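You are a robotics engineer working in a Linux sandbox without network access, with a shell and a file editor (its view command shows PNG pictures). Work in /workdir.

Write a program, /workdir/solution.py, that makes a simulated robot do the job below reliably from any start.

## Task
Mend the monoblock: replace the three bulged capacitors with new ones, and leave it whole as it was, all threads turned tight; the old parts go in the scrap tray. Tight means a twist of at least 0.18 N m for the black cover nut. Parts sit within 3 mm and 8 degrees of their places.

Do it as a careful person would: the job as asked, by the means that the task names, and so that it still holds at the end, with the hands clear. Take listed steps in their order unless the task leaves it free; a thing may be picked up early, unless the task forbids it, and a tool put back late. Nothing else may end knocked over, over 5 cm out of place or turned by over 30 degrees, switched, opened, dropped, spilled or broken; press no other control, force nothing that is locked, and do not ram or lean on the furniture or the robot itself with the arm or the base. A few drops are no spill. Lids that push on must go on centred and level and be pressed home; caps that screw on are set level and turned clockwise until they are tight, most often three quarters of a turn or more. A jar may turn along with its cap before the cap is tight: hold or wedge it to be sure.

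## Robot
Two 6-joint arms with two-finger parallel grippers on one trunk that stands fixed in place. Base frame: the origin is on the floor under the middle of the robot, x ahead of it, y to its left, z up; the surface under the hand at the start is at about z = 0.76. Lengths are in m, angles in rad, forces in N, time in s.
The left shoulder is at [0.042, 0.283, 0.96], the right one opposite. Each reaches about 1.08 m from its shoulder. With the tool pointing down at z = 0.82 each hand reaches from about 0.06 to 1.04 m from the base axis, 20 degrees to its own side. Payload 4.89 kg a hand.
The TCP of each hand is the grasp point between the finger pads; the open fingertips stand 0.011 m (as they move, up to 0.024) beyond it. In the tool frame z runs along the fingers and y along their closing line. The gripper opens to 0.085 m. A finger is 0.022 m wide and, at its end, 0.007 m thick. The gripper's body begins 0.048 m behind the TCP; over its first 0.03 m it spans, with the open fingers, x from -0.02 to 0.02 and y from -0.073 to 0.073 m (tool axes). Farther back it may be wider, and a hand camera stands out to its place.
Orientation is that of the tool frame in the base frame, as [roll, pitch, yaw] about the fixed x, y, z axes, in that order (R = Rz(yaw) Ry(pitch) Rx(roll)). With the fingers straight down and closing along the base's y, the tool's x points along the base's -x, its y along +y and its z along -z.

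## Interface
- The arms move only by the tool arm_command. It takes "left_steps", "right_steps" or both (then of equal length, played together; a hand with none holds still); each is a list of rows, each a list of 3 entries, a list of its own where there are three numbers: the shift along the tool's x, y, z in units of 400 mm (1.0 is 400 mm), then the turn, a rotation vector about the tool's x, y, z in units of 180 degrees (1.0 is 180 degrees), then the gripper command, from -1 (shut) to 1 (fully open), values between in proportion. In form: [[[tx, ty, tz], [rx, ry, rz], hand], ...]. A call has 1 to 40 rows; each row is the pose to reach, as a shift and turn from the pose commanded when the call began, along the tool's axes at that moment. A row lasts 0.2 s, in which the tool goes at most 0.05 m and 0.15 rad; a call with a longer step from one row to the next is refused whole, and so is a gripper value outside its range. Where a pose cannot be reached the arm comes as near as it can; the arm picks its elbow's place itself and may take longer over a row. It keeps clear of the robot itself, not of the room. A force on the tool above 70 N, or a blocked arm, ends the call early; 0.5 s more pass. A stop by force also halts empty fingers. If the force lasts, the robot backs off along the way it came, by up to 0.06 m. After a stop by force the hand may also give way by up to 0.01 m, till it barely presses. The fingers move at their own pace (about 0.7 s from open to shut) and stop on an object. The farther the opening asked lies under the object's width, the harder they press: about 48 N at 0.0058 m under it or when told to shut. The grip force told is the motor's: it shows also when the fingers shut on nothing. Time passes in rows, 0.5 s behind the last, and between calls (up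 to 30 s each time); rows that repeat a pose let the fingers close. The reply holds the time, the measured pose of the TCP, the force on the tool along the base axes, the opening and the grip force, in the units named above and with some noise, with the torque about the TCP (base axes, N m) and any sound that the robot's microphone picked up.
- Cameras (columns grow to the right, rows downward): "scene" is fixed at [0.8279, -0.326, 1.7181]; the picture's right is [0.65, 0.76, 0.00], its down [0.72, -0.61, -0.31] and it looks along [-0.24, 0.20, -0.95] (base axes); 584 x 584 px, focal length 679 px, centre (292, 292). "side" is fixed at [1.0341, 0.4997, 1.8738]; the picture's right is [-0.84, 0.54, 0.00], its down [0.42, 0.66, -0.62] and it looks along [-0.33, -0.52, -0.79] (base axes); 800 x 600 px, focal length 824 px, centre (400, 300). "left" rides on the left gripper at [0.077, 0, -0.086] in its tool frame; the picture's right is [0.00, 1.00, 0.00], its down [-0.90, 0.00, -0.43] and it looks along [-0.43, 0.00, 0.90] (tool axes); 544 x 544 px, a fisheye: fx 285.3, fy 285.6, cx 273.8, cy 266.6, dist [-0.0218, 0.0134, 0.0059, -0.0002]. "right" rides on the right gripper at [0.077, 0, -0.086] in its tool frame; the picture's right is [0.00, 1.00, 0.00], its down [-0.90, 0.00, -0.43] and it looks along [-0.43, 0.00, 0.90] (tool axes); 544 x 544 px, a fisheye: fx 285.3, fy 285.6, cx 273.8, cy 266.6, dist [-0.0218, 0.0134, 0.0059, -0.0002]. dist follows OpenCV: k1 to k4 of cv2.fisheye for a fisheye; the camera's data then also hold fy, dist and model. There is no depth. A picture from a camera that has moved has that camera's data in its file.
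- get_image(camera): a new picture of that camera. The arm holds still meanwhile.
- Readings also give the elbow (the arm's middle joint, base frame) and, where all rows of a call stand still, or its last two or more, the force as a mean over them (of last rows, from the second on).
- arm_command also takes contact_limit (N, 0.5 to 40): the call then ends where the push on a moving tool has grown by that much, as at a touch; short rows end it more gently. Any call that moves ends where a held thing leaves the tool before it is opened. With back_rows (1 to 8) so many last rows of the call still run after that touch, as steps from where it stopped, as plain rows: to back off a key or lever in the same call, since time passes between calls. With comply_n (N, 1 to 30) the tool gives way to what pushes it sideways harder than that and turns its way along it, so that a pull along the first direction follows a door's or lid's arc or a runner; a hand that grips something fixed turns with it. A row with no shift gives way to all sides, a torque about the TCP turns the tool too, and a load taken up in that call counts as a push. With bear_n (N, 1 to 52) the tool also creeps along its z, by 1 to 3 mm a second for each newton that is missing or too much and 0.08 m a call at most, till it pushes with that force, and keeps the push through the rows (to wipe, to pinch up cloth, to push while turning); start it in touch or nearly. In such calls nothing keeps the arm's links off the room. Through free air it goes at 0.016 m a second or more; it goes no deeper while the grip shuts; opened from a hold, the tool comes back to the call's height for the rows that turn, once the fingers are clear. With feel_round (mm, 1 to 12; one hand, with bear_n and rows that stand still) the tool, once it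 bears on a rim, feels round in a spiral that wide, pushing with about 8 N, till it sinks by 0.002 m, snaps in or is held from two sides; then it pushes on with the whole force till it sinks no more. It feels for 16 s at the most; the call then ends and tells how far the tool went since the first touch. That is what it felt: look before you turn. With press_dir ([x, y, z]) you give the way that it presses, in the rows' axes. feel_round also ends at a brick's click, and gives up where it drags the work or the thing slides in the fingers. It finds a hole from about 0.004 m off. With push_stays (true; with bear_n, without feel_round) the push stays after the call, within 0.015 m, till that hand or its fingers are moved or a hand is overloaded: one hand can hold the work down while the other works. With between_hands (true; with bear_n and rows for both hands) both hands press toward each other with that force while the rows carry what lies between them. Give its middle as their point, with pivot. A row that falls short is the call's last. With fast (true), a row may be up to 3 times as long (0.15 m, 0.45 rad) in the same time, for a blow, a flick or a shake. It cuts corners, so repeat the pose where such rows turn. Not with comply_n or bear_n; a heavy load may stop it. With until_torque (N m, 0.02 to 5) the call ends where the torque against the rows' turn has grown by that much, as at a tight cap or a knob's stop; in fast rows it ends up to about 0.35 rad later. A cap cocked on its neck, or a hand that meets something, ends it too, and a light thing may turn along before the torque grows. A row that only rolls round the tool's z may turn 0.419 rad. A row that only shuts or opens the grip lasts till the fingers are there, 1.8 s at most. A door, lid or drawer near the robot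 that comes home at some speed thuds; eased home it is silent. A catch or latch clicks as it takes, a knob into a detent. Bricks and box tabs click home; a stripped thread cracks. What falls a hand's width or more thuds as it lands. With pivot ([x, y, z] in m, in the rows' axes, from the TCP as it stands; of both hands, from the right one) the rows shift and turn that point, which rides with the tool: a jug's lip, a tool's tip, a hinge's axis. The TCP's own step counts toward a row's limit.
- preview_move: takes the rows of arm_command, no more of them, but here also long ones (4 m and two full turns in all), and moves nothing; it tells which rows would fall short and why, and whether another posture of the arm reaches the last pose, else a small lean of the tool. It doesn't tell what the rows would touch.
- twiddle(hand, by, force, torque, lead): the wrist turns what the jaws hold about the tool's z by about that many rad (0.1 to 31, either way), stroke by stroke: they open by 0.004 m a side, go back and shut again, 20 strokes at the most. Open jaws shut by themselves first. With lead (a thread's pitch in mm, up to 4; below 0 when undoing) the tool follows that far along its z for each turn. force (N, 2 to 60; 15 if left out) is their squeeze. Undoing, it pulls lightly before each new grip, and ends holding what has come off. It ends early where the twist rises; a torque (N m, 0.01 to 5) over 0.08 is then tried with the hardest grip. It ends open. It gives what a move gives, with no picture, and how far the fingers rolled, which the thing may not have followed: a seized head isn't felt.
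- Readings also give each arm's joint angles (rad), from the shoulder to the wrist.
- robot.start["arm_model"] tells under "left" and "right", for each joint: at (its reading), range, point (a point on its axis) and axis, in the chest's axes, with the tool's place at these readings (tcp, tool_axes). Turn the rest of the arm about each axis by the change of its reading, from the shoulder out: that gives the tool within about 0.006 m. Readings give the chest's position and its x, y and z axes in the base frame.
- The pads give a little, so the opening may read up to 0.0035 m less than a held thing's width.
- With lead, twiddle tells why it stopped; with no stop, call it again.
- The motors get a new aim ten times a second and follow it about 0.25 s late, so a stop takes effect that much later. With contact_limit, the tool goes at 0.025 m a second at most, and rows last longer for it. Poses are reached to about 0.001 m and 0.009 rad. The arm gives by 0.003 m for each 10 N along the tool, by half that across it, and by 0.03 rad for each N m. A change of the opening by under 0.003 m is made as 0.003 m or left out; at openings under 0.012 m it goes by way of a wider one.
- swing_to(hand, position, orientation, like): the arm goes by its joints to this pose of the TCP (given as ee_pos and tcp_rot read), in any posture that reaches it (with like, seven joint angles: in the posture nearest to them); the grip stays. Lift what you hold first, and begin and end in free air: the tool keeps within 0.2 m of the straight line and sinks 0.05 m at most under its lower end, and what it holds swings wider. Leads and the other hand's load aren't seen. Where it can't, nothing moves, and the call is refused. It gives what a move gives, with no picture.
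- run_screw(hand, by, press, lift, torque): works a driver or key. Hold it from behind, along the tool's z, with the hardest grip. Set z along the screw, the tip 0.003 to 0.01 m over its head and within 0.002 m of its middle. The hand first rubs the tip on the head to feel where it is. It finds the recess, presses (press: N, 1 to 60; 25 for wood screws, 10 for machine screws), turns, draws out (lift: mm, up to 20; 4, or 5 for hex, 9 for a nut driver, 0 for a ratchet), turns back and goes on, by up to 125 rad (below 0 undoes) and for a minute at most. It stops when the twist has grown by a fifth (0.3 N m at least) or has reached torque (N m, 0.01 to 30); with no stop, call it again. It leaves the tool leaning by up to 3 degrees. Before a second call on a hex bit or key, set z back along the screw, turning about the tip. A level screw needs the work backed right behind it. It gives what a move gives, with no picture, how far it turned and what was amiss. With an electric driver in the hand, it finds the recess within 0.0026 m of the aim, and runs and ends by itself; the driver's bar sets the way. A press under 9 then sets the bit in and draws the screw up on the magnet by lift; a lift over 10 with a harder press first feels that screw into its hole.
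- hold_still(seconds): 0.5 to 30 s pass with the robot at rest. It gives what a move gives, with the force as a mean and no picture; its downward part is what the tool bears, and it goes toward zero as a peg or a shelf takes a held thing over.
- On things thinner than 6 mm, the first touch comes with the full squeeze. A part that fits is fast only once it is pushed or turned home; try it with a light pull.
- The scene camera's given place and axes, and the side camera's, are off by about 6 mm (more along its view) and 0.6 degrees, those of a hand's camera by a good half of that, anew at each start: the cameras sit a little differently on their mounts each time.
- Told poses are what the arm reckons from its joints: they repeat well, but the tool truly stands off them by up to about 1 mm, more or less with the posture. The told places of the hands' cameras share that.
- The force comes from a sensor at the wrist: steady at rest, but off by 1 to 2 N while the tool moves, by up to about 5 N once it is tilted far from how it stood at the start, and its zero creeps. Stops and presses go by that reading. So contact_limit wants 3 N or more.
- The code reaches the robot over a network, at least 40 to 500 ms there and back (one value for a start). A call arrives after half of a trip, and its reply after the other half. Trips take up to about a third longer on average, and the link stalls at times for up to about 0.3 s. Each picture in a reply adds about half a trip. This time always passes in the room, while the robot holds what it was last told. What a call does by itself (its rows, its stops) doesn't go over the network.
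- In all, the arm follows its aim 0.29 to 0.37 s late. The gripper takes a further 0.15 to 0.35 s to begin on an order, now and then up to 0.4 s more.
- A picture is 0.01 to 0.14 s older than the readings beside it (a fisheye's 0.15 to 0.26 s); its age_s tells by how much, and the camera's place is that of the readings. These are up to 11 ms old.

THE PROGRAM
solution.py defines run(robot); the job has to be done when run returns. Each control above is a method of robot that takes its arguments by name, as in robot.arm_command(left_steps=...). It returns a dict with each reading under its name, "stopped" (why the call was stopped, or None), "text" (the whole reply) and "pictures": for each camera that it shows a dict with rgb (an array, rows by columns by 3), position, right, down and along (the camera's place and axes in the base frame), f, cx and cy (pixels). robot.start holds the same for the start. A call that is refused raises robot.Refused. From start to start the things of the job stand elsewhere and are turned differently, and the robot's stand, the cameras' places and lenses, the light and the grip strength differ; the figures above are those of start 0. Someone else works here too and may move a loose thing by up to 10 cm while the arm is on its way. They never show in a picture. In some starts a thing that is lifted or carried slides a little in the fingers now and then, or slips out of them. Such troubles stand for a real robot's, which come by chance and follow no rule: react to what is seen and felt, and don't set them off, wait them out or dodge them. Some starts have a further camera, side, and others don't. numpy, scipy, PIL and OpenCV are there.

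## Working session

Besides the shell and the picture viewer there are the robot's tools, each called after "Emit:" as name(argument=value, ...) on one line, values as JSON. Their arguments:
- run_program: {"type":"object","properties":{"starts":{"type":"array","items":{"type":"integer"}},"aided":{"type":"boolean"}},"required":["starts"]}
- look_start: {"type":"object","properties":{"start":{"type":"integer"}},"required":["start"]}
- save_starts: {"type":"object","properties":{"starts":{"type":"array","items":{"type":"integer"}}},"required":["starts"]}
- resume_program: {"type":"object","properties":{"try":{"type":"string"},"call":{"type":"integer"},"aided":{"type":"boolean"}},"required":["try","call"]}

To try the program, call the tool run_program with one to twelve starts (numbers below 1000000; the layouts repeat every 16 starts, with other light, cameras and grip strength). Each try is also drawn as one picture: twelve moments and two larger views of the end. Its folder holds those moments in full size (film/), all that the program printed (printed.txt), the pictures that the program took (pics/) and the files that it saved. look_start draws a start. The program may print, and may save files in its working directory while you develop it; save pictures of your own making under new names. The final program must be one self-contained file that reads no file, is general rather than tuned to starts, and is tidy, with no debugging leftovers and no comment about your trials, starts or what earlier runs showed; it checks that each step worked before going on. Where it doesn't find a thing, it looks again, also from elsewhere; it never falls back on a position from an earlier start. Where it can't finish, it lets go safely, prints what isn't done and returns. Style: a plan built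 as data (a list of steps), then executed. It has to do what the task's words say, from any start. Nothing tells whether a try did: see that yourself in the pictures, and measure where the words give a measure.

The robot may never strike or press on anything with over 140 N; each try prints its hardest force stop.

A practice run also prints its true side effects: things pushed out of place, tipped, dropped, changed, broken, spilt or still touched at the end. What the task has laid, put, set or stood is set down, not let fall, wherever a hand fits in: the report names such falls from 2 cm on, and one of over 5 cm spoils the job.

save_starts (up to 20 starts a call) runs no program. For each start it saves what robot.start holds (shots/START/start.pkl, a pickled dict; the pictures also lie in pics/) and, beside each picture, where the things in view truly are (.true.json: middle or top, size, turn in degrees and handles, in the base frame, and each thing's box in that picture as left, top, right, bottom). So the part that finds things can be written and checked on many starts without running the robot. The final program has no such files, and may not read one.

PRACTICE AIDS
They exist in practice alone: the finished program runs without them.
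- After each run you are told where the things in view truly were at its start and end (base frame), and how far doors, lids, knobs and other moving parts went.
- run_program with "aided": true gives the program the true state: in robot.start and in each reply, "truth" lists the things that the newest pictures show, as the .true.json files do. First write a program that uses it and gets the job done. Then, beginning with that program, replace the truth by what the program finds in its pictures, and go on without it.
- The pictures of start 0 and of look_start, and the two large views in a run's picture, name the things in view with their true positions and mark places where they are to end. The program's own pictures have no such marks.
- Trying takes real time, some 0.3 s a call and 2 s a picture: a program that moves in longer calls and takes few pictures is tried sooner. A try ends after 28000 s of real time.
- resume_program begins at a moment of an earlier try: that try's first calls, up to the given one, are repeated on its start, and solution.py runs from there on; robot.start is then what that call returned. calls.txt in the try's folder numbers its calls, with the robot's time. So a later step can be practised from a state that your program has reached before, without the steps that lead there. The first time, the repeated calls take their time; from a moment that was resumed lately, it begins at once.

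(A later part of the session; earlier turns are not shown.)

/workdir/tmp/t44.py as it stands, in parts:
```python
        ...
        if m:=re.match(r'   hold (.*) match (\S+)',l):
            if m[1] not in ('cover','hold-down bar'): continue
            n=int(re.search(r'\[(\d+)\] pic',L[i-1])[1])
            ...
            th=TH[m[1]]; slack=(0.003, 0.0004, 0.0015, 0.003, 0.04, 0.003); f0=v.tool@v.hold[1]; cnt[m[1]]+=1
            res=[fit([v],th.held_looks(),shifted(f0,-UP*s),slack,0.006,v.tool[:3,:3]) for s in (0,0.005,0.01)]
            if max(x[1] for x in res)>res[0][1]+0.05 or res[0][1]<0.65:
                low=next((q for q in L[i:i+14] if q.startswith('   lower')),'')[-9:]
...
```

```bash
cd /workdir; sed -e "s/if m\[1\] not in ('cover','hold-down bar')/if m[1] in ('cover','hold-down bar')/" -e "s/for s in (0,0.005,0.01)/for s in (0,0.005)/" -e "s/>res\[0\]\[1\]+0.05 or res\[0\]\[1\]<0.65/>res[0][1]+0.06/" tmp/t44.py > tmp/t45.py; timeout 570 python3 tmp/t45.py
```

```text
027_start32 235 bulged capacitor 0.45 [-0.6  0.1] 0.4 | 0.62 [-2.8  3.6] 1.8 > 0.0003 
027_start32 323 bulged capacitor 0.54 [-0.9  0.3] 0.8 | 0.62 [-3.   3.3] 1.9  -0.0004 
027_start32 376 new capacitor 0.64 [-0.6  0.5] -0.0 | 0.73 [-2.3  2.7] -0.3  -0.0012 
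027_start32 378 new capacitor 0.49 [-1.   0.4] -0.5 | 0.56 [-2.9  3. ] -0.5  -0.0012 
027_start32 435 new capacitor 0.61 [-0.8  0.5] -0.2 | 0.68 [-2.5  2.7] -0.5  -0.0015 
027_start32 498 new capacitor 0.69 [-0.4  0.7] 0.0 | 0.84 [-2.1  3.1] -0.6 
027_start32 500 new capacitor 0.63 [-0.1  0.6] 0.0 | 0.69 [-1.7  2.8] -0.6  -0.0005 
027_start32 522 new capacitor 0.61 [-0.5  0.6] -0.5 | 0.67 [-2.   3.1] -0.1 > 0.0019 
027_start32 604 new capacitor 0.52 [-1.3  0.6] -1.7 | 0.58 [-3.5  4.2] -0.5 > 0.0057 
027_start33 276 bulged capacitor 0.33 [-1.2  0. ] -0.4 | 0.48 [-3.6  3.9] 1.0 > 0.0006 
027_start33 320 bulged capacitor 0.50 [-1.5  0.2] 0.5 | 0.65 [-3.7  3.3] 1.6 > 0.0002 
027_start33 398 new capacitor 0.65 [-0.6  0.6] -0.3 | 0.77 [-2.3  2.9] -0.8  -0.0023 
027_start33 400 new capacitor 0.60 [0.1 0.7] -0.0 | 0.68 [-1.8  3.2] -0.7  -0.0023 
027_start33 461 new capacitor 0.54 [-0.4  0.2] -0.4 | 0.76 [-2.7  2.9] -0.8  -0.0006 
027_start33 463 new capacitor 0.35 [-0.5  0.1] -0.2 | 0.49 [-2.9  3.3] -0.4  -0.0006 
027_start33 523 new capacitor 0.49 [0.1 0.1] -0.5 | 0.59 [-1.9  2.8] -1.0  -0.0010 
027_start33 554 new capacitor 0.65 [-0.6  0.6] 0.7 | 0.72 [-2.9  3.8] 1.8 > 0.0054 
027_start35 235 bulged capacitor 0.45 [-0.9  0.2] 0.3 | 0.53 [-3.6  3.5] 1.0  -0.0007 
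027_start35 282 bulged capacitor 0.43 [-0.4  0.2] 0.7 | 0.50 [-3.5  3.6] 0.5  -0.0004 
027_start35 381 new capacitor 0.59 [-0.6  0.4] -0.1 | 0.68 [-2.4  2.7] -0.5  -0.0005 
027_start35 383 new capacitor 0.46 [-0.4  0.4] -0.2 | 0.54 [-2.4  3.1] -0.1  -0.0005 
027_start36 235 bulged capacitor 0.46 [-1.1  0.1] 0.3 | 0.57 [-3.4  3.5] 1.6  -0.0002 
027_start36 323 bulged capacitor 0.39 [-1.  0.] 0.1 | 0.55 [-3.2  3.6] 1.5  -0.0001 
027_start36 383 new capacitor 0.53 [-0.7  0.4] -0.3 | 0.61 [-2.7  3. ] -0.6  -0.0007 
027_start36 465 new capacitor 0.49 [-0.1  0.2] -0.5 | 0.60 [-2.1  2.9] -1.1  -0.0011 
027_start36 563 new capacitor 0.64 [-0.2  0.3] -0.0 | 0.74 [-1.9  3. ] -0.8  -0.0007 
027_start36 565 new capacitor 0.64 [0.  0.5] 0.3 | 0.70 [-1.7  3.2] -0.8  -0.0007 
027_start37 235 bulged capacitor 0.52 [-1.2  0.3] 0.3 | 0.65 [-3.3  3.4] 1.5  -0.0007 
027_start37 281 bulged capacitor 0.44 [-1.4  0.4] 1.0 | 0.52 [-4.   3.5] 1.2  -0.0005 
027_start37 328 bulged capacitor 0.57 [-1.5  0.4] 0.5 | 0.66 [-3.5  3.1] 1.6  -0.0005 
027_start37 480 new capacitor 0.63 [0.  0.5] -0.7 | 0.69 [-1.8  2.8] -1.1 > 0.0030 
027_start40 328 bulged capacitor 0.44 [-0.5 -0. ] 0.5 | 0.50 [-2.9  3.6] 1.5  -0.0005 
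027_start41 236 bulged capacitor 0.46 [-0.8  0. ] 0.2 | 0.53 [-3.2  3.6] 1.4  -0.0007 
027_start41 327 bulged capacitor 0.45 [-1.2  0. ] 0.5 | 0.56 [-3.8  3.7] 1.4  -0.0005 
027_start41 379 new capacitor 0.46 [-0.1  0.1] -0.1 | 0.58 [-2.5  3.1] -0.7 > 0.0072 
027_start41 381 new capacitor 0.43 [-0.2  0.4] -0.3 | 0.49 [-2.2  3.3] -0.3 > 0.0072 
027_start41 390 new capacitor 0.40 [-0.2  0.4] -0.4 | 0.48 [-2.3  3.3] -0.3 > 0.0000 
027_start41 449 new capacitor 0.52 [-1.4  0.2] -0.3 | 0.68 [-3.3  2.9] -0.8  -0.0013 
027_start41 514 new capacitor 0.29 [-0.1  0.1] 0.0 | 0.49 [-2.1  4.3] -0.1 > 0.0003 
027_start43 88 cover nut 0.72 [-0.1  0.4] 0.4 | 0.81 [-2.9  4.2] -0.1 > 0.0017 
027_start43 295 bulged capacitor 0.41 [-0.6 -0. ] 0.3 | 0.55 [-3.2  3.8] 1.6 > 0.0002 
027_start46 143 cover nut 0.80 [0.6 0.9] 0.5 | 0.87 [-1.7  4.1] -0.3 > 0.0011 
027_start46 236 bulged capacitor 0.39 [-0.9  0. ] -0.0 | 0.50 [-3.4  3.8] 1.1  -0.0001 
027_start46 328 bulged capacitor 0.46 [-1. -0.] 0.1 | 0.58 [-3.5  3.7] 1.3 > 0.0000 
027_start46 437 new capacitor 0.51 [0.2 0.2] -0.2 | 0.68 [-1.3  3.4] 0.7 
027_start46 439 new capacitor 0.53 [0.5 0.2] -0.2 | 0.60 [-1.2  3.2] 0.2 
027_start46 447 new capacitor 0.59 [0.1 0.3] -0.3 | 0.66 [-1.5  3.2] 0.2 > 0.0066 
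027_start46 455 new capacitor 0.58 [0.2 0.4] -0.5 | 0.64 [-1.4  3.4] -0.2 
027_start46 463 new capacitor 0.55 [0.  0.4] -0.5 | 0.65 [-1.6  3.4] -0.2 > 0.0063 
027_start46 506 new capacitor 0.62 [0.3 0.3] -0.4 | 0.73 [-0.9  3.5] 1.7 > 0.0017 
027_start46 526 new capacitor 0.56 [-0.1  0.2] 0.4 | 0.64 [-1.8  2.9] 0.0 
027_start46 536 new capacitor 0.51 [1.4 0.4] -0.4 | 0.63 [-0.3  3.6] -0.5 > 0.0074 
027_start46 545 new capacitor 0.49 [0.4 0.3] -0.3 | 0.62 [-1.3  3.5] -0.5 
027_start46 553 new capacitor 0.53 [0.1 0.3] -0.3 | 0.64 [-1.6  3.4] -0.4 > 0.0074 
027_start46 562 new capacitor 0.52 [0.1 0.4] -0.3 | 0.63 [-1.6  3.5] -0.5 > 0.0072 
027_start46 571 new capacitor 0.53 [0.2 0.4] -0.4 | 0.63 [-1.4  3.4] -0.5 > 0.0067 
027_start46 706 new capacitor 0.62 [-0.3  0.4] -0.5 | 0.71 [-2.   2.9] -0.7 
027_start46 735 new capacitor 0.53 [-0.7  0.5] -0.0 | 0.69 [-3.   4.5] -0.0 > 0.0000 
027_start46 759 new capacitor 0.57 [-1.   0.2] 0.0 | 0.67 [-2.7  2.9] -0.8 
027_start46 802 new capacitor 0.38 [0.2 0.1] 0.3 | 0.49 [-1.6  2.8] 0.4  -0.0002 
027_start46 804 new capacitor 0.38 [0.3 0.2] -0.2 | 0.48 [-2.   3.5] -0.2  -0.0002 
027_start46 830 new capacitor 0.63 [-1.   0.5] 0.5 | 0.72 [-3.   3.4] 1.4 > 0.0072 
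027_start46 861 new capacitor 0.55 [0.3 0.3] -0.1 | 0.69 [-1.5  3.7] -0.1 
027_start46 869 new capacitor 0.49 [1.  0.3] -0.2 | 0.64 [-1.  4.] -0.5 > 0.0091 
027_start46 878 new capacitor 0.44 [0.4 0.2] -0.2 | 0.59 [-1.5  3.8] -0.5 > 0.0089 
027_start46 885 new capacitor 0.40 [0.3 0.1] -0.2 | 0.57 [-1.6  3.8] -0.5 > 0.0085 
027_start46 894 new capacitor 0.47 [0.5 0.2] -0.2 | 0.61 [-1.4  3.9] -0.6 > 0.0085 
027_start46 900 new capacitor 0.48 [0.3 0.2] -0.2 | 0.61 [-1.6  3.8] -0.4 
027_start46 908 new capacitor 0.47 [0.6 0.2] -0.3 | 0.60 [-1.3  3.8] -0.5 > 0.0079 
027_start46 917 new capacitor 0.51 [0.4 0.3] -0.3 | 0.65 [-0.8  3.5] 1.1 > 0.0025 
027_start46 939 new capacitor 0.63 [-0.8  0.4] 0.4 | 0.76 [-2.4  3.1] -0.4 
027_start47 105 cover nut 0.52 [-0.1  0.1] 0.2 | 0.91 [-2.6  4.7] 0.4 > 0.0011 
027_start47 260 bulged capacitor 0.27 [-1.3 -0. ] 0.2 | 0.36 [-4.3  3.8] 1.0 > 0.0000 
027_start47 304 bulged capacitor 0.32 [1.6 0.9] 1.4 | 0.51 [-1.7  4.6] 1.2 > 0.0011 
027_start47 347 bulged capacitor 0.31 [-1.5 -0.1] -0.1 | 0.44 [-4.1  3.6] 0.9 > 0.0004 
027_start47 445 new capacitor 0.33 [-0.5  0.5] -0.5 | 0.49 [-2.2  3.4] 0.6 > 0.0064 
027_start47 447 new capacitor 0.37 [-0.1  0.3] -0.3 | 0.53 [-2.2  3.3] 0.2 > 0.0064 
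027_start47 456 new capacitor 0.41 [-0.1  0.4] -0.1 | 0.56 [-2.1  3.2] 0.2  -0.0012 
027_start47 520 new capacitor 0.49 [-0.3  0.7] -0.3 | 0.70 [-2.9  3.8] -1.4  -0.0003 
027_start47 542 new capacitor 0.46 [-0.1  0. ] -0.3 | 0.57 [-2.6  2.9] -0.5  -0.0007 
027_start47 544 new capacitor 0.44 [-0.4  0.5] -0.4 | 0.54 [-2.2  3. ] -0.3  -0.0007 
028_start38 89 cover nut 0.78 [-0.4  0.4] 0.4 | 0.87 [-3.   4.1] -0.1  -0.0000 
028_start38 241 bulged capacitor 0.21 [-0.7  0. ] -0.1 | 0.36 [-3.5  4.1] 0.7  -0.0001 
028_start38 329 bulged capacitor 0.31 [-1.2 -0.1] 0.2 | 0.49 [-3.9  3.9] 1.4  -0.0003 
028_start38 360 new capacitor 0.47 [-0.7  0.4] -0.1 | 0.55 [-2.8  3.2] -0.1  -0.0006 
028_start38 506 new capacitor 0.46 [-0.4  0.3] -0.3 | 0.52 [-2.3  3.5] 0.6  -0.0005 
028_start39 370 new capacitor 0.38 [-0.7  0.2] -0.5 | 0.47 [-3.1  3.2] -0.6 > 0.0071 
028_start39 379 new capacitor 0.26 [-0.6 -0.1] -0.3 | 0.36 [-3.3  3.2] -0.6 > 0.0000 
028_start39 443 new capacitor 0.47 [-0.1  0.5] 0.1 | 0.55 [-2.2  3.2] -0.2  -0.0002 
028_start39 529 new capacitor 0.37 [ 0.5 -0. ] 0.1 | 0.52 [-2.1  3. ] -0.3 > 0.0006 
028_start42 234 bulged capacitor 0.37 [-0.8  0.2] 0.1 | 0.58 [-3.3  3.8] 1.5  -0.0003 
028_start42 279 bulged capacitor 0.42 [-0.9  0.1] 1.1 | 0.51 [-4.   3.8] 0.9  -0.0001 
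028_start42 324 bulged capacitor 0.32 [-1.2  0.1] 0.2 | 0.45 [-3.9  3.8] 0.9  -0.0001 
028_start42 500 new capacitor 0.43 [-0.3  0.4] -0.4 | 0.50 [-2.3  3.2] -0.3  -0.0014 
028_start43 435 bulged capacitor 0.41 [-0.9 -0. ] 0.1 | 0.56 [-3.3  3.6] 1.5 > 0.0003 
028_start43 481 bulged capacitor 0.32 [-1.2 -0. ] 0.5 | 0.40 [-4.2  3.6] 1.1  -0.0006 
028_start43 526 bulged capacitor 0.38 [-0.9 -0. ] 0.6 | 0.53 [-3.7  3.7] 1.5 > 0.0001 
028_start43 555 new capacitor 0.47 [1.4 0.4] -0.1 | 0.62 [-0.7  3.2] -0.8  -0.0023 
028_start43 557 new capacitor 0.37 [-0.4  0.3] -0.4 | 0.52 [-2.6  3.3] -0.4  -0.0023 
028_start43 587 new capacitor 0.41 [-1.3 -0.1] 0.4 | 0.48 [-4.   3.8] 1.4 > 0.0067 
028_start43 617 new capacitor 0.40 [1.  0.1] 0.1 | 0.49 [-1.4  3.2] -0.3  -0.0023 
028_start43 619 new capacitor 0.28 [-0.5 -0. ] -0.1 | 0.42 [-3.1  3.4] -0.1  -0.0023 
028_start44 174 cover nut 0.39 [3.7 0.6] -0.4 | 0.83 [1.  5.6] 0.2  -0.0069 
028_start44 180 cover nut 0.37 [0.4 0.1] -0.1 | 0.81 [-2.3  5.1] 0.5  -0.0070 
028_start45 87 cover nut 0.66 [-0.   0.4] 0.3 | 0.78 [-2.7  4.3] -0.1  -0.0001 
028_start45 281 bulged capacitor 0.37 [-0.8  0.2] 0.6 | 0.44 [-3.6  3.8] 0.8  -0.0006 
028_start45 326 bulged capacitor 0.31 [-0.8 -0. ] 0.1 | 0.48 [-3.5  4.1] 1.3  -0.0006 
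028_start45 408 new capacitor 0.51 [-0.3  0.2] 0.3 | 0.60 [-2.5  3.2] -0.6  -0.0004 
028_start45 674 cover nut 0.64 [-1.4  0.5] 0.7 | 0.94 [-4.  4.] 0.2  -0.0005 
028_start46 235 bulged capacitor 0.41 [-0.9 -0. ] 0.0 | 0.54 [-3.5  3.9] 1.2 > 0.0003 
028_start46 282 bulged capacitor 0.47 [-1.   0.5] 0.4 | 0.58 [-3.3  3.7] 1.0  -0.0004 
028_start46 327 bulged capacitor 0.47 [-1.2  0.1] 0.1 | 0.63 [-3.5  3.6] 1.3 > 0.0002 
028_start46 359 new capacitor 0.49 [-0.1  0.2] 0.0 | 0.64 [-2.5  4.7] -0.0 > 0.0002 
028_start46 413 new capacitor 0.65 [-1.1  0.2] -0.1 | 0.73 [-3.5  3.5] 1.8 > 0.0061 
028_start46 445 new capacitor 0.41 [0.3 0.3] -0.0 | 0.59 [-3.2  4.7] -0.0  -0.0001 
028_start46 468 new capacitor 0.62 [-0.7  0.3] 0.1 | 0.71 [-2.5  2.7] -0.4 
028_start46 515 new capacitor 0.42 [-0.1  0. ] -0.1 | 0.50 [-1.6  3.2] 0.6  -0.0005 
028_start46 517 new capacitor 0.51 [0.6 0.2] -0.2 | 0.61 [-1.2  3.4] -0.1  -0.0005 
028_start46 571 new capacitor 0.50 [0.3 0.8] 0.3 | 0.64 [-1.7  3.5] 0.2  -0.0010 
028_start46 600 new capacitor 0.64 [-1.6  0.4] 0.4 | 0.73 [-3.7  3.7] 1.5 > 0.0068 
028_start50 284 bulged capacitor 0.00 [0. 0.] -0.0 | 0.10 [1.  4.9] 0.0  -0.0003 
028_start50 364 new capacitor 0.62 [-0.3  0.2] 0.7 | 0.71 [-2.2  2.9] -0.3  -0.0006 
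028_start50 398 new capacitor 0.63 [-1.3  0.4] -0.1 | 0.72 [-3.5  3.3] 1.7 > 0.0052 
028_start50 450 new capacitor 0.53 [-1.1  0.2] -0.4 | 0.61 [-2.8  2.4] -0.6  -0.0015 
028_start50 452 new capacitor 0.51 [-0.5  0.5] -0.0 | 0.57 [-3.1  3.3] -0.4  -0.0015 
028_start50 535 new capacitor 0.59 [-0.5  0.5] -0.2 | 0.70 [-2.3  2.8] -0.6 
028_start57 236 bulged capacitor 0.31 [-0.9  0. ] 0.3 | 0.44 [-3.7  3.8] 1.2 > 0.0001 
028_start57 322 bulged capacitor 0.45 [-0.6  0.2] 0.2 | 0.61 [-3.1  3.7] 1.5 > 0.0000 
028_start57 349 new capacitor 0.40 [-0.6  0.3] -0.2 | 0.51 [-2.5  3.3] 0.7 > 0.0000 
028_start57 351 new capacitor 0.36 [-0.4  0.1] -0.2 | 0.43 [-2.9  3.3] -0.2 > 0.0000 
028_start57 439 new capacitor 0.54 [-0.7  0. ] -0.1 | 0.66 [-3.   2.8] -0.4 > 0.0003 
028_start57 441 new capacitor 0.38 [-0.3  0.2] -0.0 | 0.48 [-2.7  3.3] -0.2 > 0.0003 
028_start57 530 new capacitor 0.67 [-1.1  0.6] 0.3 | 0.80 [-2.8  3. ] -0.2  -0.0012 
028_start59 86 cover nut 0.70 [0.  0.5] 0.3 | 0.84 [-2.5  4.3] -0.1 > 0.0000 
028_start59 290 bulged capacitor 0.43 [-1.2  0.2] 0.6 | 0.58 [-3.6  3.5] 1.4  -0.0005 
028_start59 331 bulged capacitor 0.54 [-1.3  0. ] 0.7 | 0.64 [-3.4  3.3] 1.9  -0.0002 
028_start59 377 bulged capacitor 0.45 [-1.2 -0. ] 0.7 | 0.55 [-3.7  3.4] 1.7  -0.0002 
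028_start59 407 new capacitor 0.56 [-0.5  0.4] -0.3 | 0.71 [-2.4  2.9] -0.8  -0.0009 
028_start59 409 new capacitor 0.50 [-0.2  0.6] -0.1 | 0.57 [-2.1  3.1] -0.3  -0.0009 
028_start59 469 new capacitor 0.63 [-0.7  0.6] -0.2 | 0.74 [-2.4  2.8] -0.6  -0.0009 
028_start59 471 new capacitor 0.44 [-0.5  0.6] -0.4 | 0.57 [-2.3  3.3] -0.3  -0.0009 
029_start38 238 bulged capacitor 0.29 [-1.3 -0. ] -0.0 | 0.45 [-3.9  3.9] 1.1  -0.0001 
029_start38 325 bulged capacitor 0.38 [-1.6  0.1] 0.2 | 0.47 [-4.   3.6] 1.1  -0.0003 
029_start38 416 new capacitor 0.65 [-0.3  0.5] -0.4 | 0.72 [-2.1  2.8] -0.7  -0.0010 
029_start38 418 new capacitor 0.43 [-0.   0.3] -0.1 | 0.52 [-2.2  3.4] 0.1  -0.0010 
029_start43 448 new capacitor 0.34 [1.8 0.3] -0.4 | 0.45 [-0.6  3.6] -0.3 > 0.0010 
029_start43 467 new capacitor 0.23 [-0.2  0.1] 0.5 | 0.31 [-2.3  3.2] 0.1 > 0.0078 
029_start43 512 new capacitor 0.10 [-0.2  0.1] 0.1 | 0.18 [-1.9  3.3] 0.7  -0.0001 
029_start43 533 new capacitor 0.41 [1.1 0.5] 0.1 | 0.55 [-1.2  3.3] -0.1 > 0.0079 
029_start43 615 new capacitor 0.20 [1.5 0.4] 0.2 | 0.28 [-0.9  3.4] 0.1 > 0.0055 
029_start43 663 new capacitor 0.36 [2.4 0.6] 0.3 | 0.44 [0.2 3.7] -0.4 > 0.0056 
029_start43 707 new capacitor 0.28 [2.1 0.6] 0.4 | 0.35 [-0.1  3.6] -0.0 > 0.0013 
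029_start43 729 new capacitor 0.32 [1.1 0.6] 0.7 | 0.41 [-0.9  3.5] -0.1 > 0.0058 
029_start43 811 new capacitor 0.26 [1.7 0.3] -0.1 | 0.34 [-0.9  3.6] -0.2 > 0.0005 
029_start43 834 new capacitor 0.20 [1.  0.4] 0.0 | 0.32 [-2.   4.3] -0.2 > 0.0025 
029_start43 944 new capacitor 0.41 [1.5 0.6] 0.1 | 0.56 [-0.6  3.4] -0.2 > 0.0060 
029_start43 979 new capacitor 0.32 [1.6 0.3] -0.0 | 0.47 [-0.8  3.5] -0.1 > 0.0009 
029_start43 1001 new capacitor 0.33 [0.9 0.6] 0.5 | 0.44 [-1.1  3.5] 0.0 > 0.0059 
029_start43 1036 new capacitor 0.21 [0.9 0.3] 0.2 | 0.30 [-0.9  3.5] -0.1 > 0.0009 
029_start43 1160 new capacitor 0.26 [-0.3  0. ] -0.2 | 0.34 [-1.9  3.4] 0.5 > 0.0060 
029_start44 357 new capacitor 0.39 [-0.2 -0.2] -0.6 | 0.48 [-2.5  2.8] -1.1 > 0.0062 
029_start44 359 new capacitor 0.44 [-0.3  0.6] -0.6 | 0.52 [-2.   3.2] -0.1 > 0.0062 
029_start44 368 new capacitor 0.44 [-0.1  0.5] -0.4 | 0.52 [-2.   3.2] -0.2 > 0.0062 
029_start44 375 new capacitor 0.43 [0.1 0.4] -0.2 | 0.53 [-2.1  3.1] -0.5 > 0.0063 
029_start44 384 new capacitor 0.43 [-0.2  0.5] -0.4 | 0.53 [-2.2  3.2] -0.2  -0.0005 
029_start44 466 new capacitor 0.57 [-0.6  0.2] -0.5 | 0.70 [-2.7  2.7] -1.0  -0.0005 
029_start44 468 new capacitor 0.45 [-0.3  0.6] -0.2 | 0.55 [-2.5  3.2] -0.6  -0.0005 
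029_start44 554 new capacitor 0.59 [-0.8  0.1] -0.6 | 0.67 [-2.4  3.3] -0.0 
029_start44 556 new capacitor 0.67 [-0.1  0.7] 0.5 | 0.76 [-1.8  3.2] -0.6 
029_start44 565 new capacitor 0.66 [-0.2  0.5] -0.0 | 0.73 [-1.9  3.1] -1.0  -0.0021 
029_start46 240 bulged capacitor 0.37 [-0.7  0. ] -0.1 | 0.49 [-3.2  3.8] 1.1 > 0.0002 
029_start46 285 bulged capacitor 0.36 [-1.3  0.1] 0.2 | 0.43 [-3.7  3.5] 1.3 > 0.0001 
029_start46 362 new capacitor 0.52 [-0.3  0.3] -0.0 | 0.59 [-3.3  4.5] 0.0  -0.0001 
029_start46 475 new capacitor 0.51 [1.  0.9] -0.2 | 0.63 [-0.9  3.5] -0.7 
029_start46 483 new capacitor 0.49 [0.4 0.4] -0.1 | 0.58 [-1.7  3.2] -0.7  -0.0005 
029_start46 578 new capacitor 0.56 [0.3 0.7] 0.2 | 0.65 [-1.6  3.1] -0.4  -0.0012 
029_start48 232 bulged capacitor 0.32 [-1.3  0. ] 0.3 | 0.46 [-3.7  3.5] 1.4  -0.0009 
029_start48 276 bulged capacitor 0.40 [-1.5  0.2] 0.2 | 0.52 [-4.   3.5] 1.2  -0.0003 
029_start48 320 bulged capacitor 0.36 [-1.4 -0. ] 0.1 | 0.50 [-3.8  3.6] 1.5  -0.0005 
< truncated lines 180-189 >
... 0.47 [-0.4  0.3] 0.2 | 0.57 [-2.7  3.1] -0.3  -0.0009 
029_start49 430 new capacitor 0.65 [-0.9  0.6] 0.4 | 0.75 [-3.1  3.8] 1.7 > 0.0057 
029_start49 485 new capacitor 0.69 [-1.4  0.5] -0.5 | 0.76 [-3.   2.8] -0.9 > 0.0042 
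029_start49 487 new capacitor 0.58 [-0.8  0.4] -0.0 | 0.66 [-2.6  3. ] -0.7 > 0.0042 
029_start51 235 bulged capacitor 0.43 [-1.3  0. ] 0.1 | 0.64 [-3.7  3.8] 1.4 > 0.0005 
029_start51 279 bulged capacitor 0.42 [-1.2  0.1] 0.6 | 0.56 [-3.7  3.6] 1.4  -0.0002 
029_start51 325 bulged capacitor 0.51 [-1.4  0.1] 0.5 | 0.65 [-3.7  3.4] 1.6  -0.0000 
029_start51 354 new capacitor 0.65 [-0.3  0.6] -0.3 | 0.76 [-2.  3.] -0.8  -0.0006 
029_start51 356 new capacitor 0.48 [-0.3  0.4] -0.5 | 0.58 [-2.3  3.2] -0.6  -0.0006 
029_start51 416 new capacitor 0.44 [-0.8  0.1] 0.1 | 0.53 [-2.8  3.3] 0.7  -0.0006 
029_start51 418 new capacitor 0.46 [-0.7  0.3] -0.1 | 0.56 [-2.9  3.2] -0.6  -0.0006 
029_start51 500 new capacitor 0.33 [6.5 1.1] -0.0 | 0.48 [5.2 4.5] -0.1 > 0.0113 
029_start51 502 new capacitor 0.43 [0.7 0.7] 1.3 | 0.58 [-1.1  3.9] 0.4 > 0.0113 
029_start51 511 new capacitor 0.49 [0.1 0.5] 0.8 | 0.59 [-1.8  3.5] -0.5 > 0.0107 
029_start51 520 new capacitor 0.51 [-0.1  0.4] 0.6 | 0.58 [-2.   3.4] -0.8 > 0.0058 
029_start51 529 new capacitor 0.49 [0.  0.3] 0.3 | 0.57 [-1.8  3.3] -1.0 > 0.0098 
029_start51 538 new capacitor 0.48 [-0.1  0.3] 0.2 | 0.55 [-2.   3.3] -1.0 
029_start52 237 bulged capacitor 0.45 [-0.2  0.2] 0.4 | 0.55 [-2.5  3.9] 1.6  -0.0007 
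029_start52 281 bulged capacitor 0.41 [-0.4  0.3] 0.5 | 0.50 [-3.2  3.8] 1.0  -0.0007 
029_start52 328 bulged capacitor 0.44 [-0.6  0.2] 0.4 | 0.57 [-3.   3.7] 1.4  -0.0006 
029_start52 442 new capacitor 0.33 [-0.7  0.1] 0.1 | 0.51 [-2.6  4.2] -0.1 > 0.0002 
029_start53 332 bulged capacitor 0.38 [-0.9  0.1] -0.3 | 0.56 [-3.2  3.9] 1.2  -0.0004 
029_start53 452 new capacitor 0.52 [-0.3  0.1] -0.2 | 0.62 [-2.5  3. ] -0.7 > 0.0007 
029_start53 454 new capacitor 0.25 [2.3 0.5] -0.5 | 0.48 [0.4 4.1] -1.1 > 0.0007 
029_start53 606 new capacitor 0.49 [0.3 0.4] -0.1 | 0.56 [-1.3  3. ] -0.1 
029_start53 608 new capacitor 0.48 [-0.   0.5] 0.4 | 0.60 [-2.1  3.2] -0.3 
029_start53 616 new capacitor 0.54 [-0.2  0.5] -0.1 | 0.63 [-2.2  3. ] -0.8  -0.0005 
029_start59 86 cover nut 0.51 [1.8 0.4] -0.2 | 0.91 [-0.7  5.3] 0.2 > 0.0037 
029_start59 321 bulged capacitor 0.51 [-1.   0.2] 0.6 | 0.62 [-3.1  3.4] 1.7  -0.0003 
029_start59 368 bulged capacitor 0.45 [-1.2  0.1] 0.2 | 0.60 [-3.6  3.6] 1.2  -0.0002 
029_start59 413 bulged capacitor 0.50 [-1.1  0.3] 0.4 | 0.62 [-3.3  3.5] 1.5  -0.0001 
029_start59 443 new capacitor 0.55 [-0.5  0.3] -0.5 | 0.68 [-2.4  2.9] -1.1  -0.0008 
029_start59 445 new capacitor 0.40 [-0.4  0.3] -0.1 | 0.51 [-2.6  3.3] -0.3  -0.0008 
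029_start59 507 new capacitor 0.64 [-1.   0.4] -0.2 | 0.72 [-2.8  2.7] -0.6  -0.0012 
029_start59 641 new capacitor 0.56 [-1.   0.5] 0.3 | 0.73 [-2.7  3. ] -0.6 
029_start59 643 new capacitor 0.69 [-0.3  0.8] -0.3 | 0.76 [-1.9  3. ] -1.1 
030_start43 293 bulged capacitor 0.45 [-1.1 -0. ] 0.5 | 0.62 [-3.6  3.5] 1.7 > 0.0002 
030_start43 338 bulged capacitor 0.31 [-1.1 -0.1] -0.0 | 0.52 [-3.9  4.1] 1.5 > 0.0006 
030_start43 383 bulged capacitor 0.45 [-1.4 -0.1] 0.4 | 0.61 [-3.8  3.5] 1.8 > 0.0000 
030_start43 409 new capacitor 0.53 [0.5 0.8] 0.2 | 0.68 [-1.5  3.3] 0.1  -0.0024 
030_start43 411 new capacitor 0.46 [-0.9  0.5] -0.5 | 0.55 [-2.7  3.2] -0.1  -0.0024 
030_start43 468 new capacitor 0.57 [0.2 0.5] -0.1 | 0.71 [-2.1  3.1] -0.3  -0.0027 
030_start43 470 new capacitor 0.52 [-0.9  0.6] -0.2 | 0.58 [-2.8  3. ] -0.3  -0.0027 
030_start43 555 new capacitor 0.35 [-0.2  0.5] 1.1 | 0.41 [-2.5  3.5] -0.6  -0.0007 
030_start43 579 new capacitor 0.56 [-0.5  0.6] -0.3 | 0.63 [-2.4  3.1] -0.6  -0.0010 
030_start54 243 bulged capacitor 0.50 [-1.1  0.2] 0.2 | 0.59 [-3.2  3.4] 1.3  -0.0004 
030_start54 464 new capacitor 0.61 [-0.5  0.3] -0.4 | 0.70 [-2.4  2.7] -0.8 > 0.0022 
030_start55 230 bulged capacitor 0.47 [-1.3  0.2] 0.4 | 0.56 [-3.8  3.4] 1.1  -0.0013 
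030_start55 274 bulged capacitor 0.48 [-1.1  0.3] 0.2 | 0.56 [-3.6  3.5] 0.9  -0.0006 
030_start55 318 bulged capacitor 0.46 [-0.9  0.2] 0.3 | 0.56 [-3.5  3.6] 1.3  -0.0008 
030_start55 458 new capacitor 0.40 [1.1 0.9] -1.0 | 0.53 [-0.7  3.7] -0.6 > 0.0011 
030_start55 522 new capacitor 0.46 [1.1 0.7] 0.0 | 0.53 [-1.4  4.7] -0.0 > 0.0148 
030_start55 527 new capacitor 0.51 [0.  0.6] -0.0 | 0.66 [-2.2  4.5] -0.0 > 0.0000 
030_start56 237 bulged capacitor 0.53 [-1.   0.2] 0.5 | 0.61 [-3.2  3.4] 1.5  -0.0002 
030_start56 440 new capacitor 0.46 [-0.6  0.1] -0.0 | 0.61 [-2.9  4.4] -0.0  -0.0006 
030_start56 465 new capacitor 0.62 [-0.3  0.5] -0.4 | 0.69 [-2.1  2.8] -0.8  -0.0014 
030_start56 552 new capacitor 0.69 [0.2 0.4] 0.1 | 0.80 [-1.4  3.2] -0.8 
030_start56 554 new capacitor 0.57 [0.5 0.5] 0.4 | 0.70 [-1.3  3.3] -0.6 
030_start56 562 new capacitor 0.59 [0.4 0.5] 0.0 | 0.68 [-1.3  3.2] -0.9 > 0.0054 
030_start56 570 new capacitor 0.61 [0.2 0.6] 0.2 | 0.72 [-1.6  3.3] -1.0 > 0.0064 
030_start58 231 bulged capacitor 0.51 [-0.9  0.4] 0.7 | 0.58 [-3.3  3.3] 1.1  -0.0006 
030_start58 275 bulged capacitor 0.50 [-1.4  0.5] 0.9 | 0.56 [-3.6  3.3] 1.2  -0.0005 
030_start58 318 bulged capacitor 0.43 [-0.6 -0. ] 0.2 | 0.53 [-3.1  3.5] 1.3  -0.0003 
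030_start58 490 new capacitor 0.62 [-0.1  0.5] -0.2 | 0.71 [-1.7  2.6] -0.5  -0.0016 
030_start58 492 new capacitor 0.46 [-0.2  0.4] -0.1 | 0.52 [-2.3  3.2] -0.0  -0.0016 
030_start60 236 bulged capacitor 0.55 [-1.3  0.4] 0.2 | 0.67 [-3.5  3.3] 1.4  -0.0008 
030_start60 327 bulged capacitor 0.26 [0.1 0.6] -0.2 | 0.33 [-2.5  4.2] 0.1 > 0.0007 
030_start60 372 bulged capacitor 0.53 [-2.1  0.2] -0.0 | 0.65 [-4.2  3.1] 1.2  -0.0001 
030_start60 474 new capacitor 0.40 [-0.1  0.9] 0.9 | 0.47 [-2.   3.7] -0.7  -0.0004 
030_start60 562 new capacitor 0.56 [-1.  0.] -0.0 | 0.68 [-3.5  4.2] -0.0  -0.0006 
030_start60 584 new capacitor 0.63 [-0.2  0.5] 0.5 | 0.73 [-1.8  2.8] -0.3 
030_start61 230 bulged capacitor 0.43 [-1.4  0.2] 0.2 | 0.59 [-3.9  3.8] 1.1  -0.0007 
030_start61 277 bulged capacitor 0.38 [-1.4  0.2] 0.4 | 0.54 [-3.9  3.6] 1.0  -0.0013 
030_start61 403 new capacitor 0.55 [-0.3  0.2] 0.3 | 0.62 [-2.3  3. ] -0.4 
030_start61 616 new capacitor 0.57 [-0.8  0.3] -0.5 | 0.64 [-2.7  2.8] -0.7  -0.0006 
030_start61 647 new capacitor 0.37 [-1. -0.] -0.0 | 0.47 [-3.6  4.3] 1.0 > 0.0054 
030_start63 238 bulged capacitor 0.52 [-0.4  0.3] 0.9 | 0.62 [-2.6  3.4] 1.9  -0.0001 
030_start63 327 bulged capacitor 0.55 [-0.6  0.2] 0.8 | 0.62 [-2.8  3.3] 1.8  -0.0006 
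030_start63 419 new capacitor 0.51 [-0.   0.3] -0.6 | 0.61 [-2.1  3.1] -0.9  -0.0007 
030_start63 421 new capacitor 0.44 [-0.   0.1] -0.5 | 0.51 [-2.6  3.2] -0.9  -0.0007 
030_start63 486 new capacitor 0.57 [0.2 0.7] -0.7 | 0.67 [-2.   3.8] -1.0  -0.0006 
030_start75 495 new capacitor 0.43 [-0.7  0.2] -0.1 | 0.50 [-2.8  3. ] 0.2  -0.0014 
030_start75 517 new capacitor 0.64 [-0.7  0.5] -0.5 | 0.71 [-2.5  2.7] -0.8  -0.0016 
030_start75 696 new capacitor 0.33 [-0.4  0.1] -0.2 | 0.42 [-2.   3.2] 0.6  -0.0015 
030_start75 698 new capacitor 0.63 [-0.2  0.5] 0.2 | 0.70 [-2.1  2.9] -0.5  -0.0015 
031_start62 241 bulged capacitor 0.57 [-1.   0.3] 0.6 | 0.66 [-3.   3.2] 1.7  -0.0002 
031_start62 364 new capacitor 0.52 [-0.3  0.7] -0.0 | 0.64 [-2.6  4.4] 0.0  -0.0002 
031_start62 457 new capacitor 0.50 [-0.   0.1] 0.0 | 0.61 [-2.6  4.5] -0.0 > 0.0000 
031_start62 579 new capacitor 0.62 [-1.1  0.3] -1.1 | 0.69 [-2.6  2.9] -0.1 
031_start62 605 new capacitor 0.77 [-1.1  0.4] -0.7 | 0.84 [-2.6  2.4] -1.1  -0.0017 
031_start64 161 cover nut 0.54 [-0.6  0.2] 0.3 | 0.92 [-3.2  4.5] 0.5 > 0.0001 
031_start64 259 bulged capacitor 0.45 [-0.5  0.2] -0.5 | 0.57 [-2.8  3.8] 1.1 > 0.0003 
031_start64 349 bulged capacitor 0.44 [-1.1  0.1] -0.1 | 0.55 [-3.7  3.6] 1.0  -0.0007 
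031_start64 442 new capacitor 0.62 [-0.7  0.2] 0.1 | 0.71 [-2.6  2.6] -0.1  -0.0015 
031_start64 574 new capacitor 0.51 [-1.4  0.3] 0.4 | 0.60 [-4.2  4. ] 0.8 > 0.0061 
031_start65 230 bulged capacitor 0.39 [-0.9  0.2] -0.4 | 0.53 [-3.2  3.8] 1.0  -0.0003 
031_start65 274 bulged capacitor 0.34 [-0.3  0.3] 0.3 | 0.43 [-3.1  3.8] 0.7  -0.0003 
031_start65 376 new capacitor 0.60 [-0.7  0.7] 0.3 | 0.67 [-2.1  2.8] 0.2 
031_start65 553 new capacitor 0.62 [-0.2  0.5] -0.5 | 0.70 [-1.9  2.9] -1.0  -0.0009 
031_start66 233 bulged capacitor 0.26 [-0.8  0.1] 0.9 | 0.38 [-4.5  3.7] 1.0  -0.0001 
031_start66 283 bulged capacitor 0.01 [-0.1 -0. ] 0.0 | 0.09 [1.9 5.1] -0.0 > 0.0012 
031_start66 379 new capacitor 0.46 [-0.2  0.2] -0.0 | 0.57 [-2.7  4.7] -0.0  -0.0001 
031_start66 486 new capacitor 0.55 [-0.7  0.6] -0.3 | 0.67 [-2.6  3.2] -0.4  -0.0015 
031_start66 488 new capacitor 0.52 [-0.3  0.7] 0.1 | 0.59 [-2.4  3.1] -0.2  -0.0015 
031_start66 575 new capacitor 0.50 [-1.2  0.4] -0.6 | 0.61 [-2.6  3.1] 0.6 
031_start67 239 bulged capacitor 0.46 [-1.1  0.1] 0.3 | 0.61 [-3.8  3.7] 1.2  -0.0005 
031_start67 285 bulged capacitor 0.43 [-1.2  0.2] 0.5 | 0.54 [-3.7  3.6] 1.3  -0.0006 
031_start67 329 bulged capacitor 0.46 [-0.9  0.1] 0.0 | 0.63 [-3.5  3.7] 1.3  -0.0003 
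031_start67 424 new capacitor 0.60 [-0.1  0.4] 0.0 | 0.70 [-2.3  2.8] -0.3 > 0.0000 
031_start67 426 new capacitor 0.48 [-0.5  0.5] -0.2 | 0.57 [-2.6  3.2] -0.2 > 0.0000 
031_start67 515 new capacitor 0.71 [-0.6  0.5] -0.1 | 0.78 [-2.4  3. ] -0.9 > 0.0025 
031_start68 228 bulged capacitor 0.49 [-0.9  0.1] 0.4 | 0.62 [-3.1  3.4] 1.5  -0.0002 
031_start68 318 bulged capacitor 0.48 [-0.8  0. ] 0.6 | 0.54 [-3.1  3.4] 1.5  -0.0005 
031_start68 369 new capacitor 0.52 [-0.6  0.4] -0.0 | 0.62 [-2.6  3.2] 0.1  -0.0011 
031_start68 371 new capacitor 0.48 [-0.6  0.4] -0.4 | 0.55 [-2.4  3.1] -0.4  -0.0011 
031_start68 518 new capacitor 0.53 [-0.6  0.2] -0.9 | 0.61 [-2.1  3. ] -0.5  -0.0009 
031_start69 237 bulged capacitor 0.47 [-1.2  0.2] -0.1 | 0.56 [-3.4  3.4] 1.1  -0.0008 
031_start70 355 new capacitor 0.52 [-0.8  0.4] 0.4 | 0.63 [-2.6  2.9] 0.3  -0.0015 
031_start70 506 new capacitor 0.65 [-0.5  0.4] -0.6 | 0.72 [-2.3  2.7] -1.1  -0.0013 
031_start71 234 bulged capacitor 0.55 [-0.6  0.2] 0.5 | 0.68 [-2.8  3.5] 1.7  -0.0006 
031_start71 277 bulged capacitor 0.47 [-0.3  0.4] 0.8 | 0.54 [-2.8  3.6] 1.4  -0.0007 
031_start71 321 bulged capacitor 0.56 [-0.5  0.3] 0.9 | 0.62 [-2.9  3.5] 1.6  -0.0005 
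031_start71 352 new capacitor 0.64 [-0.4  0.5] -0.0 | 0.70 [-2.1  2.8] -0.3  -0.0007 
031_start71 487 new capacitor 0.55 [-0.5  0. ] 0.0 | 0.64 [-2.9  4.7] -0.0  -0.0002 
031_start71 509 new capacitor 0.60 [-0.3  0.6] 0.1 | 0.68 [-2.   2.8] -0.2 > 0.0061 
031_start73 235 bulged capacitor 0.53 [-0.7  0.2] 0.6 | 0.63 [-3.   3.4] 1.6  -0.0004 
031_start73 323 bulged capacitor 0.56 [-0.5  0.4] 0.7 | 0.66 [-2.6  3.4] 1.7  -0.0002 
031_start73 354 new capacitor 0.57 [-0.5  0.4] -0.3 | 0.67 [-2.2  2.9] -0.6  -0.0025 
031_start73 439 new capacitor 0.65 [-0.7  0.4] -0.9 | 0.72 [-2.4  3.1] -1.0  -0.0016 
034_start102 329 bulged capacitor 0.37 [-0.7  0.1] -0.0 | 0.50 [-3.2  3.7] 1.0  -0.0000 
034_start102 507 new capacitor 0.51 [-0.4  0.5] -0.2 | 0.60 [-2.4  3.2] -0.4 
034_start105 278 bulged capacitor 0.48 [-0.7  0.4] 0.8 | 0.58 [-3.6  3.6] 0.8  -0.0006 
034_start105 354 new capacitor 0.46 [-0.3  0.1] -0.5 | 0.55 [-2.6  3.2] -0.6  -0.0011 
034_start105 436 new capacitor 0.68 [-1.1  0.3] -0.2 | 0.75 [-2.9  2.9] -0.5  -0.0007 
034_start105 438 new capacitor 0.61 [0.1 0.8] 0.5 | 0.74 [-1.9  3.4] -0.3  -0.0007 
034_start107 89 cover nut 0.73 [0.2 0.6] 0.5 | 0.85 [-2.3  4.1] -0.2 > 0.0007 
034_start107 297 bulged capacitor 0.57 [-1.1  0.4] 0.7 | 0.63 [-3.3  3.4] 1.3  -0.0010 
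034_start107 342 bulged capacitor 0.50 [-1.   0.1] 0.2 | 0.61 [-3.2  3.4] 1.5  -0.0004 
034_start107 386 bulged capacitor 0.46 [-0.7  0.2] -0.1 | 0.59 [-3.   3.7] 1.3  -0.0006 
034_start107 414 new capacitor 0.37 [-0.2  0.3] -0.4 | 0.50 [-2.4  3.4] -0.4  -0.0008 
034_start107 567 new capacitor 0.24 [-1.  -0.1] 0.0 | 0.37 [-3.   4.1] 1.0 > 0.0002 
034_start72 236 bulged capacitor 0.46 [-0.9  0.1] 0.2 | 0.62 [-3.2  3.6] 1.6 > 0.0000 
034_start72 283 bulged capacitor 0.36 [-1.2  0.1] 0.8 | 0.52 [-3.9  3.7] 1.3 > 0.0004 
034_start72 327 bulged capacitor 0.43 [-0.9  0.1] -0.1 | 0.58 [-3.3  3.7] 1.2 > 0.0003 
034_start72 357 new capacitor 0.60 [-0.5  0.5] -0.4 | 0.67 [-2.2  2.8] -0.7 > 0.0027 
034_start72 359 new capacitor 0.50 [-0.4  0.4] -0.4 | 0.57 [-2.3  2.9] -0.5 > 0.0027 
034_start72 446 new capacitor 0.51 [-0.3  0.4] -0.4 | 0.59 [-2.2  2.9] -0.7  -0.0010 
034_start72 535 new capacitor 0.60 [-0.   0.6] 0.2 | 0.71 [-1.6  3.4] 0.2 
034_start72 558 new capacitor 0.61 [-0.2  0.5] 0.3 | 0.74 [-2.   3.2] -0.6  -0.0010 
034_start72 560 new capacitor 0.68 [-0.4  0.5] -0.0 | 0.77 [-2.  3.] -1.0  -0.0010 
034_start74 240 bulged capacitor 0.48 [-1. -0.] 0.1 | 0.58 [-3.4  3.4] 1.4  -0.0008 
034_start74 283 bulged capacitor 0.40 [-0.5  0.2] 0.9 | 0.52 [-3.8  3.7] 0.7  -0.0006 
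034_start74 326 bulged capacitor 0.51 [-1.5  0.3] 0.3 | 0.63 [-4.   3.5] 1.1  -0.0006 
034_start74 422 new capacitor 0.55 [-1.2  0.8] 0.5 | 0.73 [-3.4  3.8] -1.1  -0.0004 
034_start74 445 new capacitor 0.52 [-0.7  0.2] -0.0 | 0.63 [-2.5  2.9] -0.5  -0.0012 
034_start74 447 new capacitor 0.52 [-0.2  0.3] -0.1 | 0.60 [-2.2  3.1] -0.8  -0.0012 
034_start76 235 bulged capacitor 0.47 [-1.3  0.2] 0.3 | 0.59 [-3.8  3.6] 1.2  -0.0007 
034_start76 279 bulged capacitor 0.36 [-1.3  0.2] 0.5 | 0.49 [-4.1  3.6] 1.1  -0.0003 
034_start76 326 bulged capacitor 0.41 [-1.3  0. ] -0.1 | 0.61 [-3.9  3.7] 1.1  -0.0003 
034_start76 358 new capacitor 0.44 [-0.1  0.4] -0.4 | 0.54 [-2.2  3.3] -0.0  -0.0017 
034_start76 437 new capacitor 0.49 [-0.5  0.3] -0.1 | 0.58 [-2.5  2.8] -0.3  -0.0016 
034_start76 525 new capacitor 0.65 [-1.2  0.5] 0.6 | 0.75 [-2.9  2.9] -0.1 
034_start77 238 bulged capacitor 0.50 [-1.2  0.1] -0.0 | 0.62 [-3.5  3.4] 1.3  -0.0004 
034_start77 282 bulged capacitor 0.40 [-1.3  0.2] -0.2 | 0.59 [-3.9  3.8] 1.0 > 0.0002 
034_start77 327 bulged capacitor 0.54 [-1.2  0. ] 0.4 | 0.64 [-3.4  3.3] 1.8 > 0.0003 
034_start77 395 new capacitor 0.65 [-0.4  0.5] -0.6 | 0.74 [-2.3  2.8] -1.0  -0.0023 
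034_start77 457 new capacitor 0.48 [1.6 0.6] 0.0 | 0.68 [-0.6  5.1] -0.0 > 0.0027 
034_start77 479 new capacitor 0.63 [-0.3  0.6] -0.7 | 0.73 [-2.   2.9] -1.0  -0.0024 
034_start78 235 bulged capacitor 0.54 [-1.8  0.1] 0.5 | 0.62 [-4.1  3.1] 1.3  -0.0008 
034_start84 235 bulged capacitor 0.47 [-1.3  0.2] 0.1 | 0.61 [-3.7  3.7] 1.1  -0.0005 
034_start84 281 bulged capacitor 0.51 [-1.6  0.5] -0.1 | 0.59 [-3.8  3.6] 0.8  -0.0007 
034_start84 326 bulged capacitor 0.55 [-1.5 -0. ] -0.0 | 0.64 [-3.8  3.6] 1.4  -0.0006 
034_start84 358 new capacitor 0.51 [-0.5  0.5] -0.1 | 0.57 [-2.4  3. ] -0.2  -0.0021 
034_start84 419 new capacitor 0.58 [-0.1  0.6] 0.1 | 0.69 [-2.7  3.9] -0.8  -0.0004 
034_start84 498 new capacitor 0.37 [-1.3  0.7] 0.9 | 0.47 [-3.   3.7] -0.5  -0.0008 
Counter({'new capacitor': 801, 'cover nut': 248, 'bulged capacitor': 169})
```

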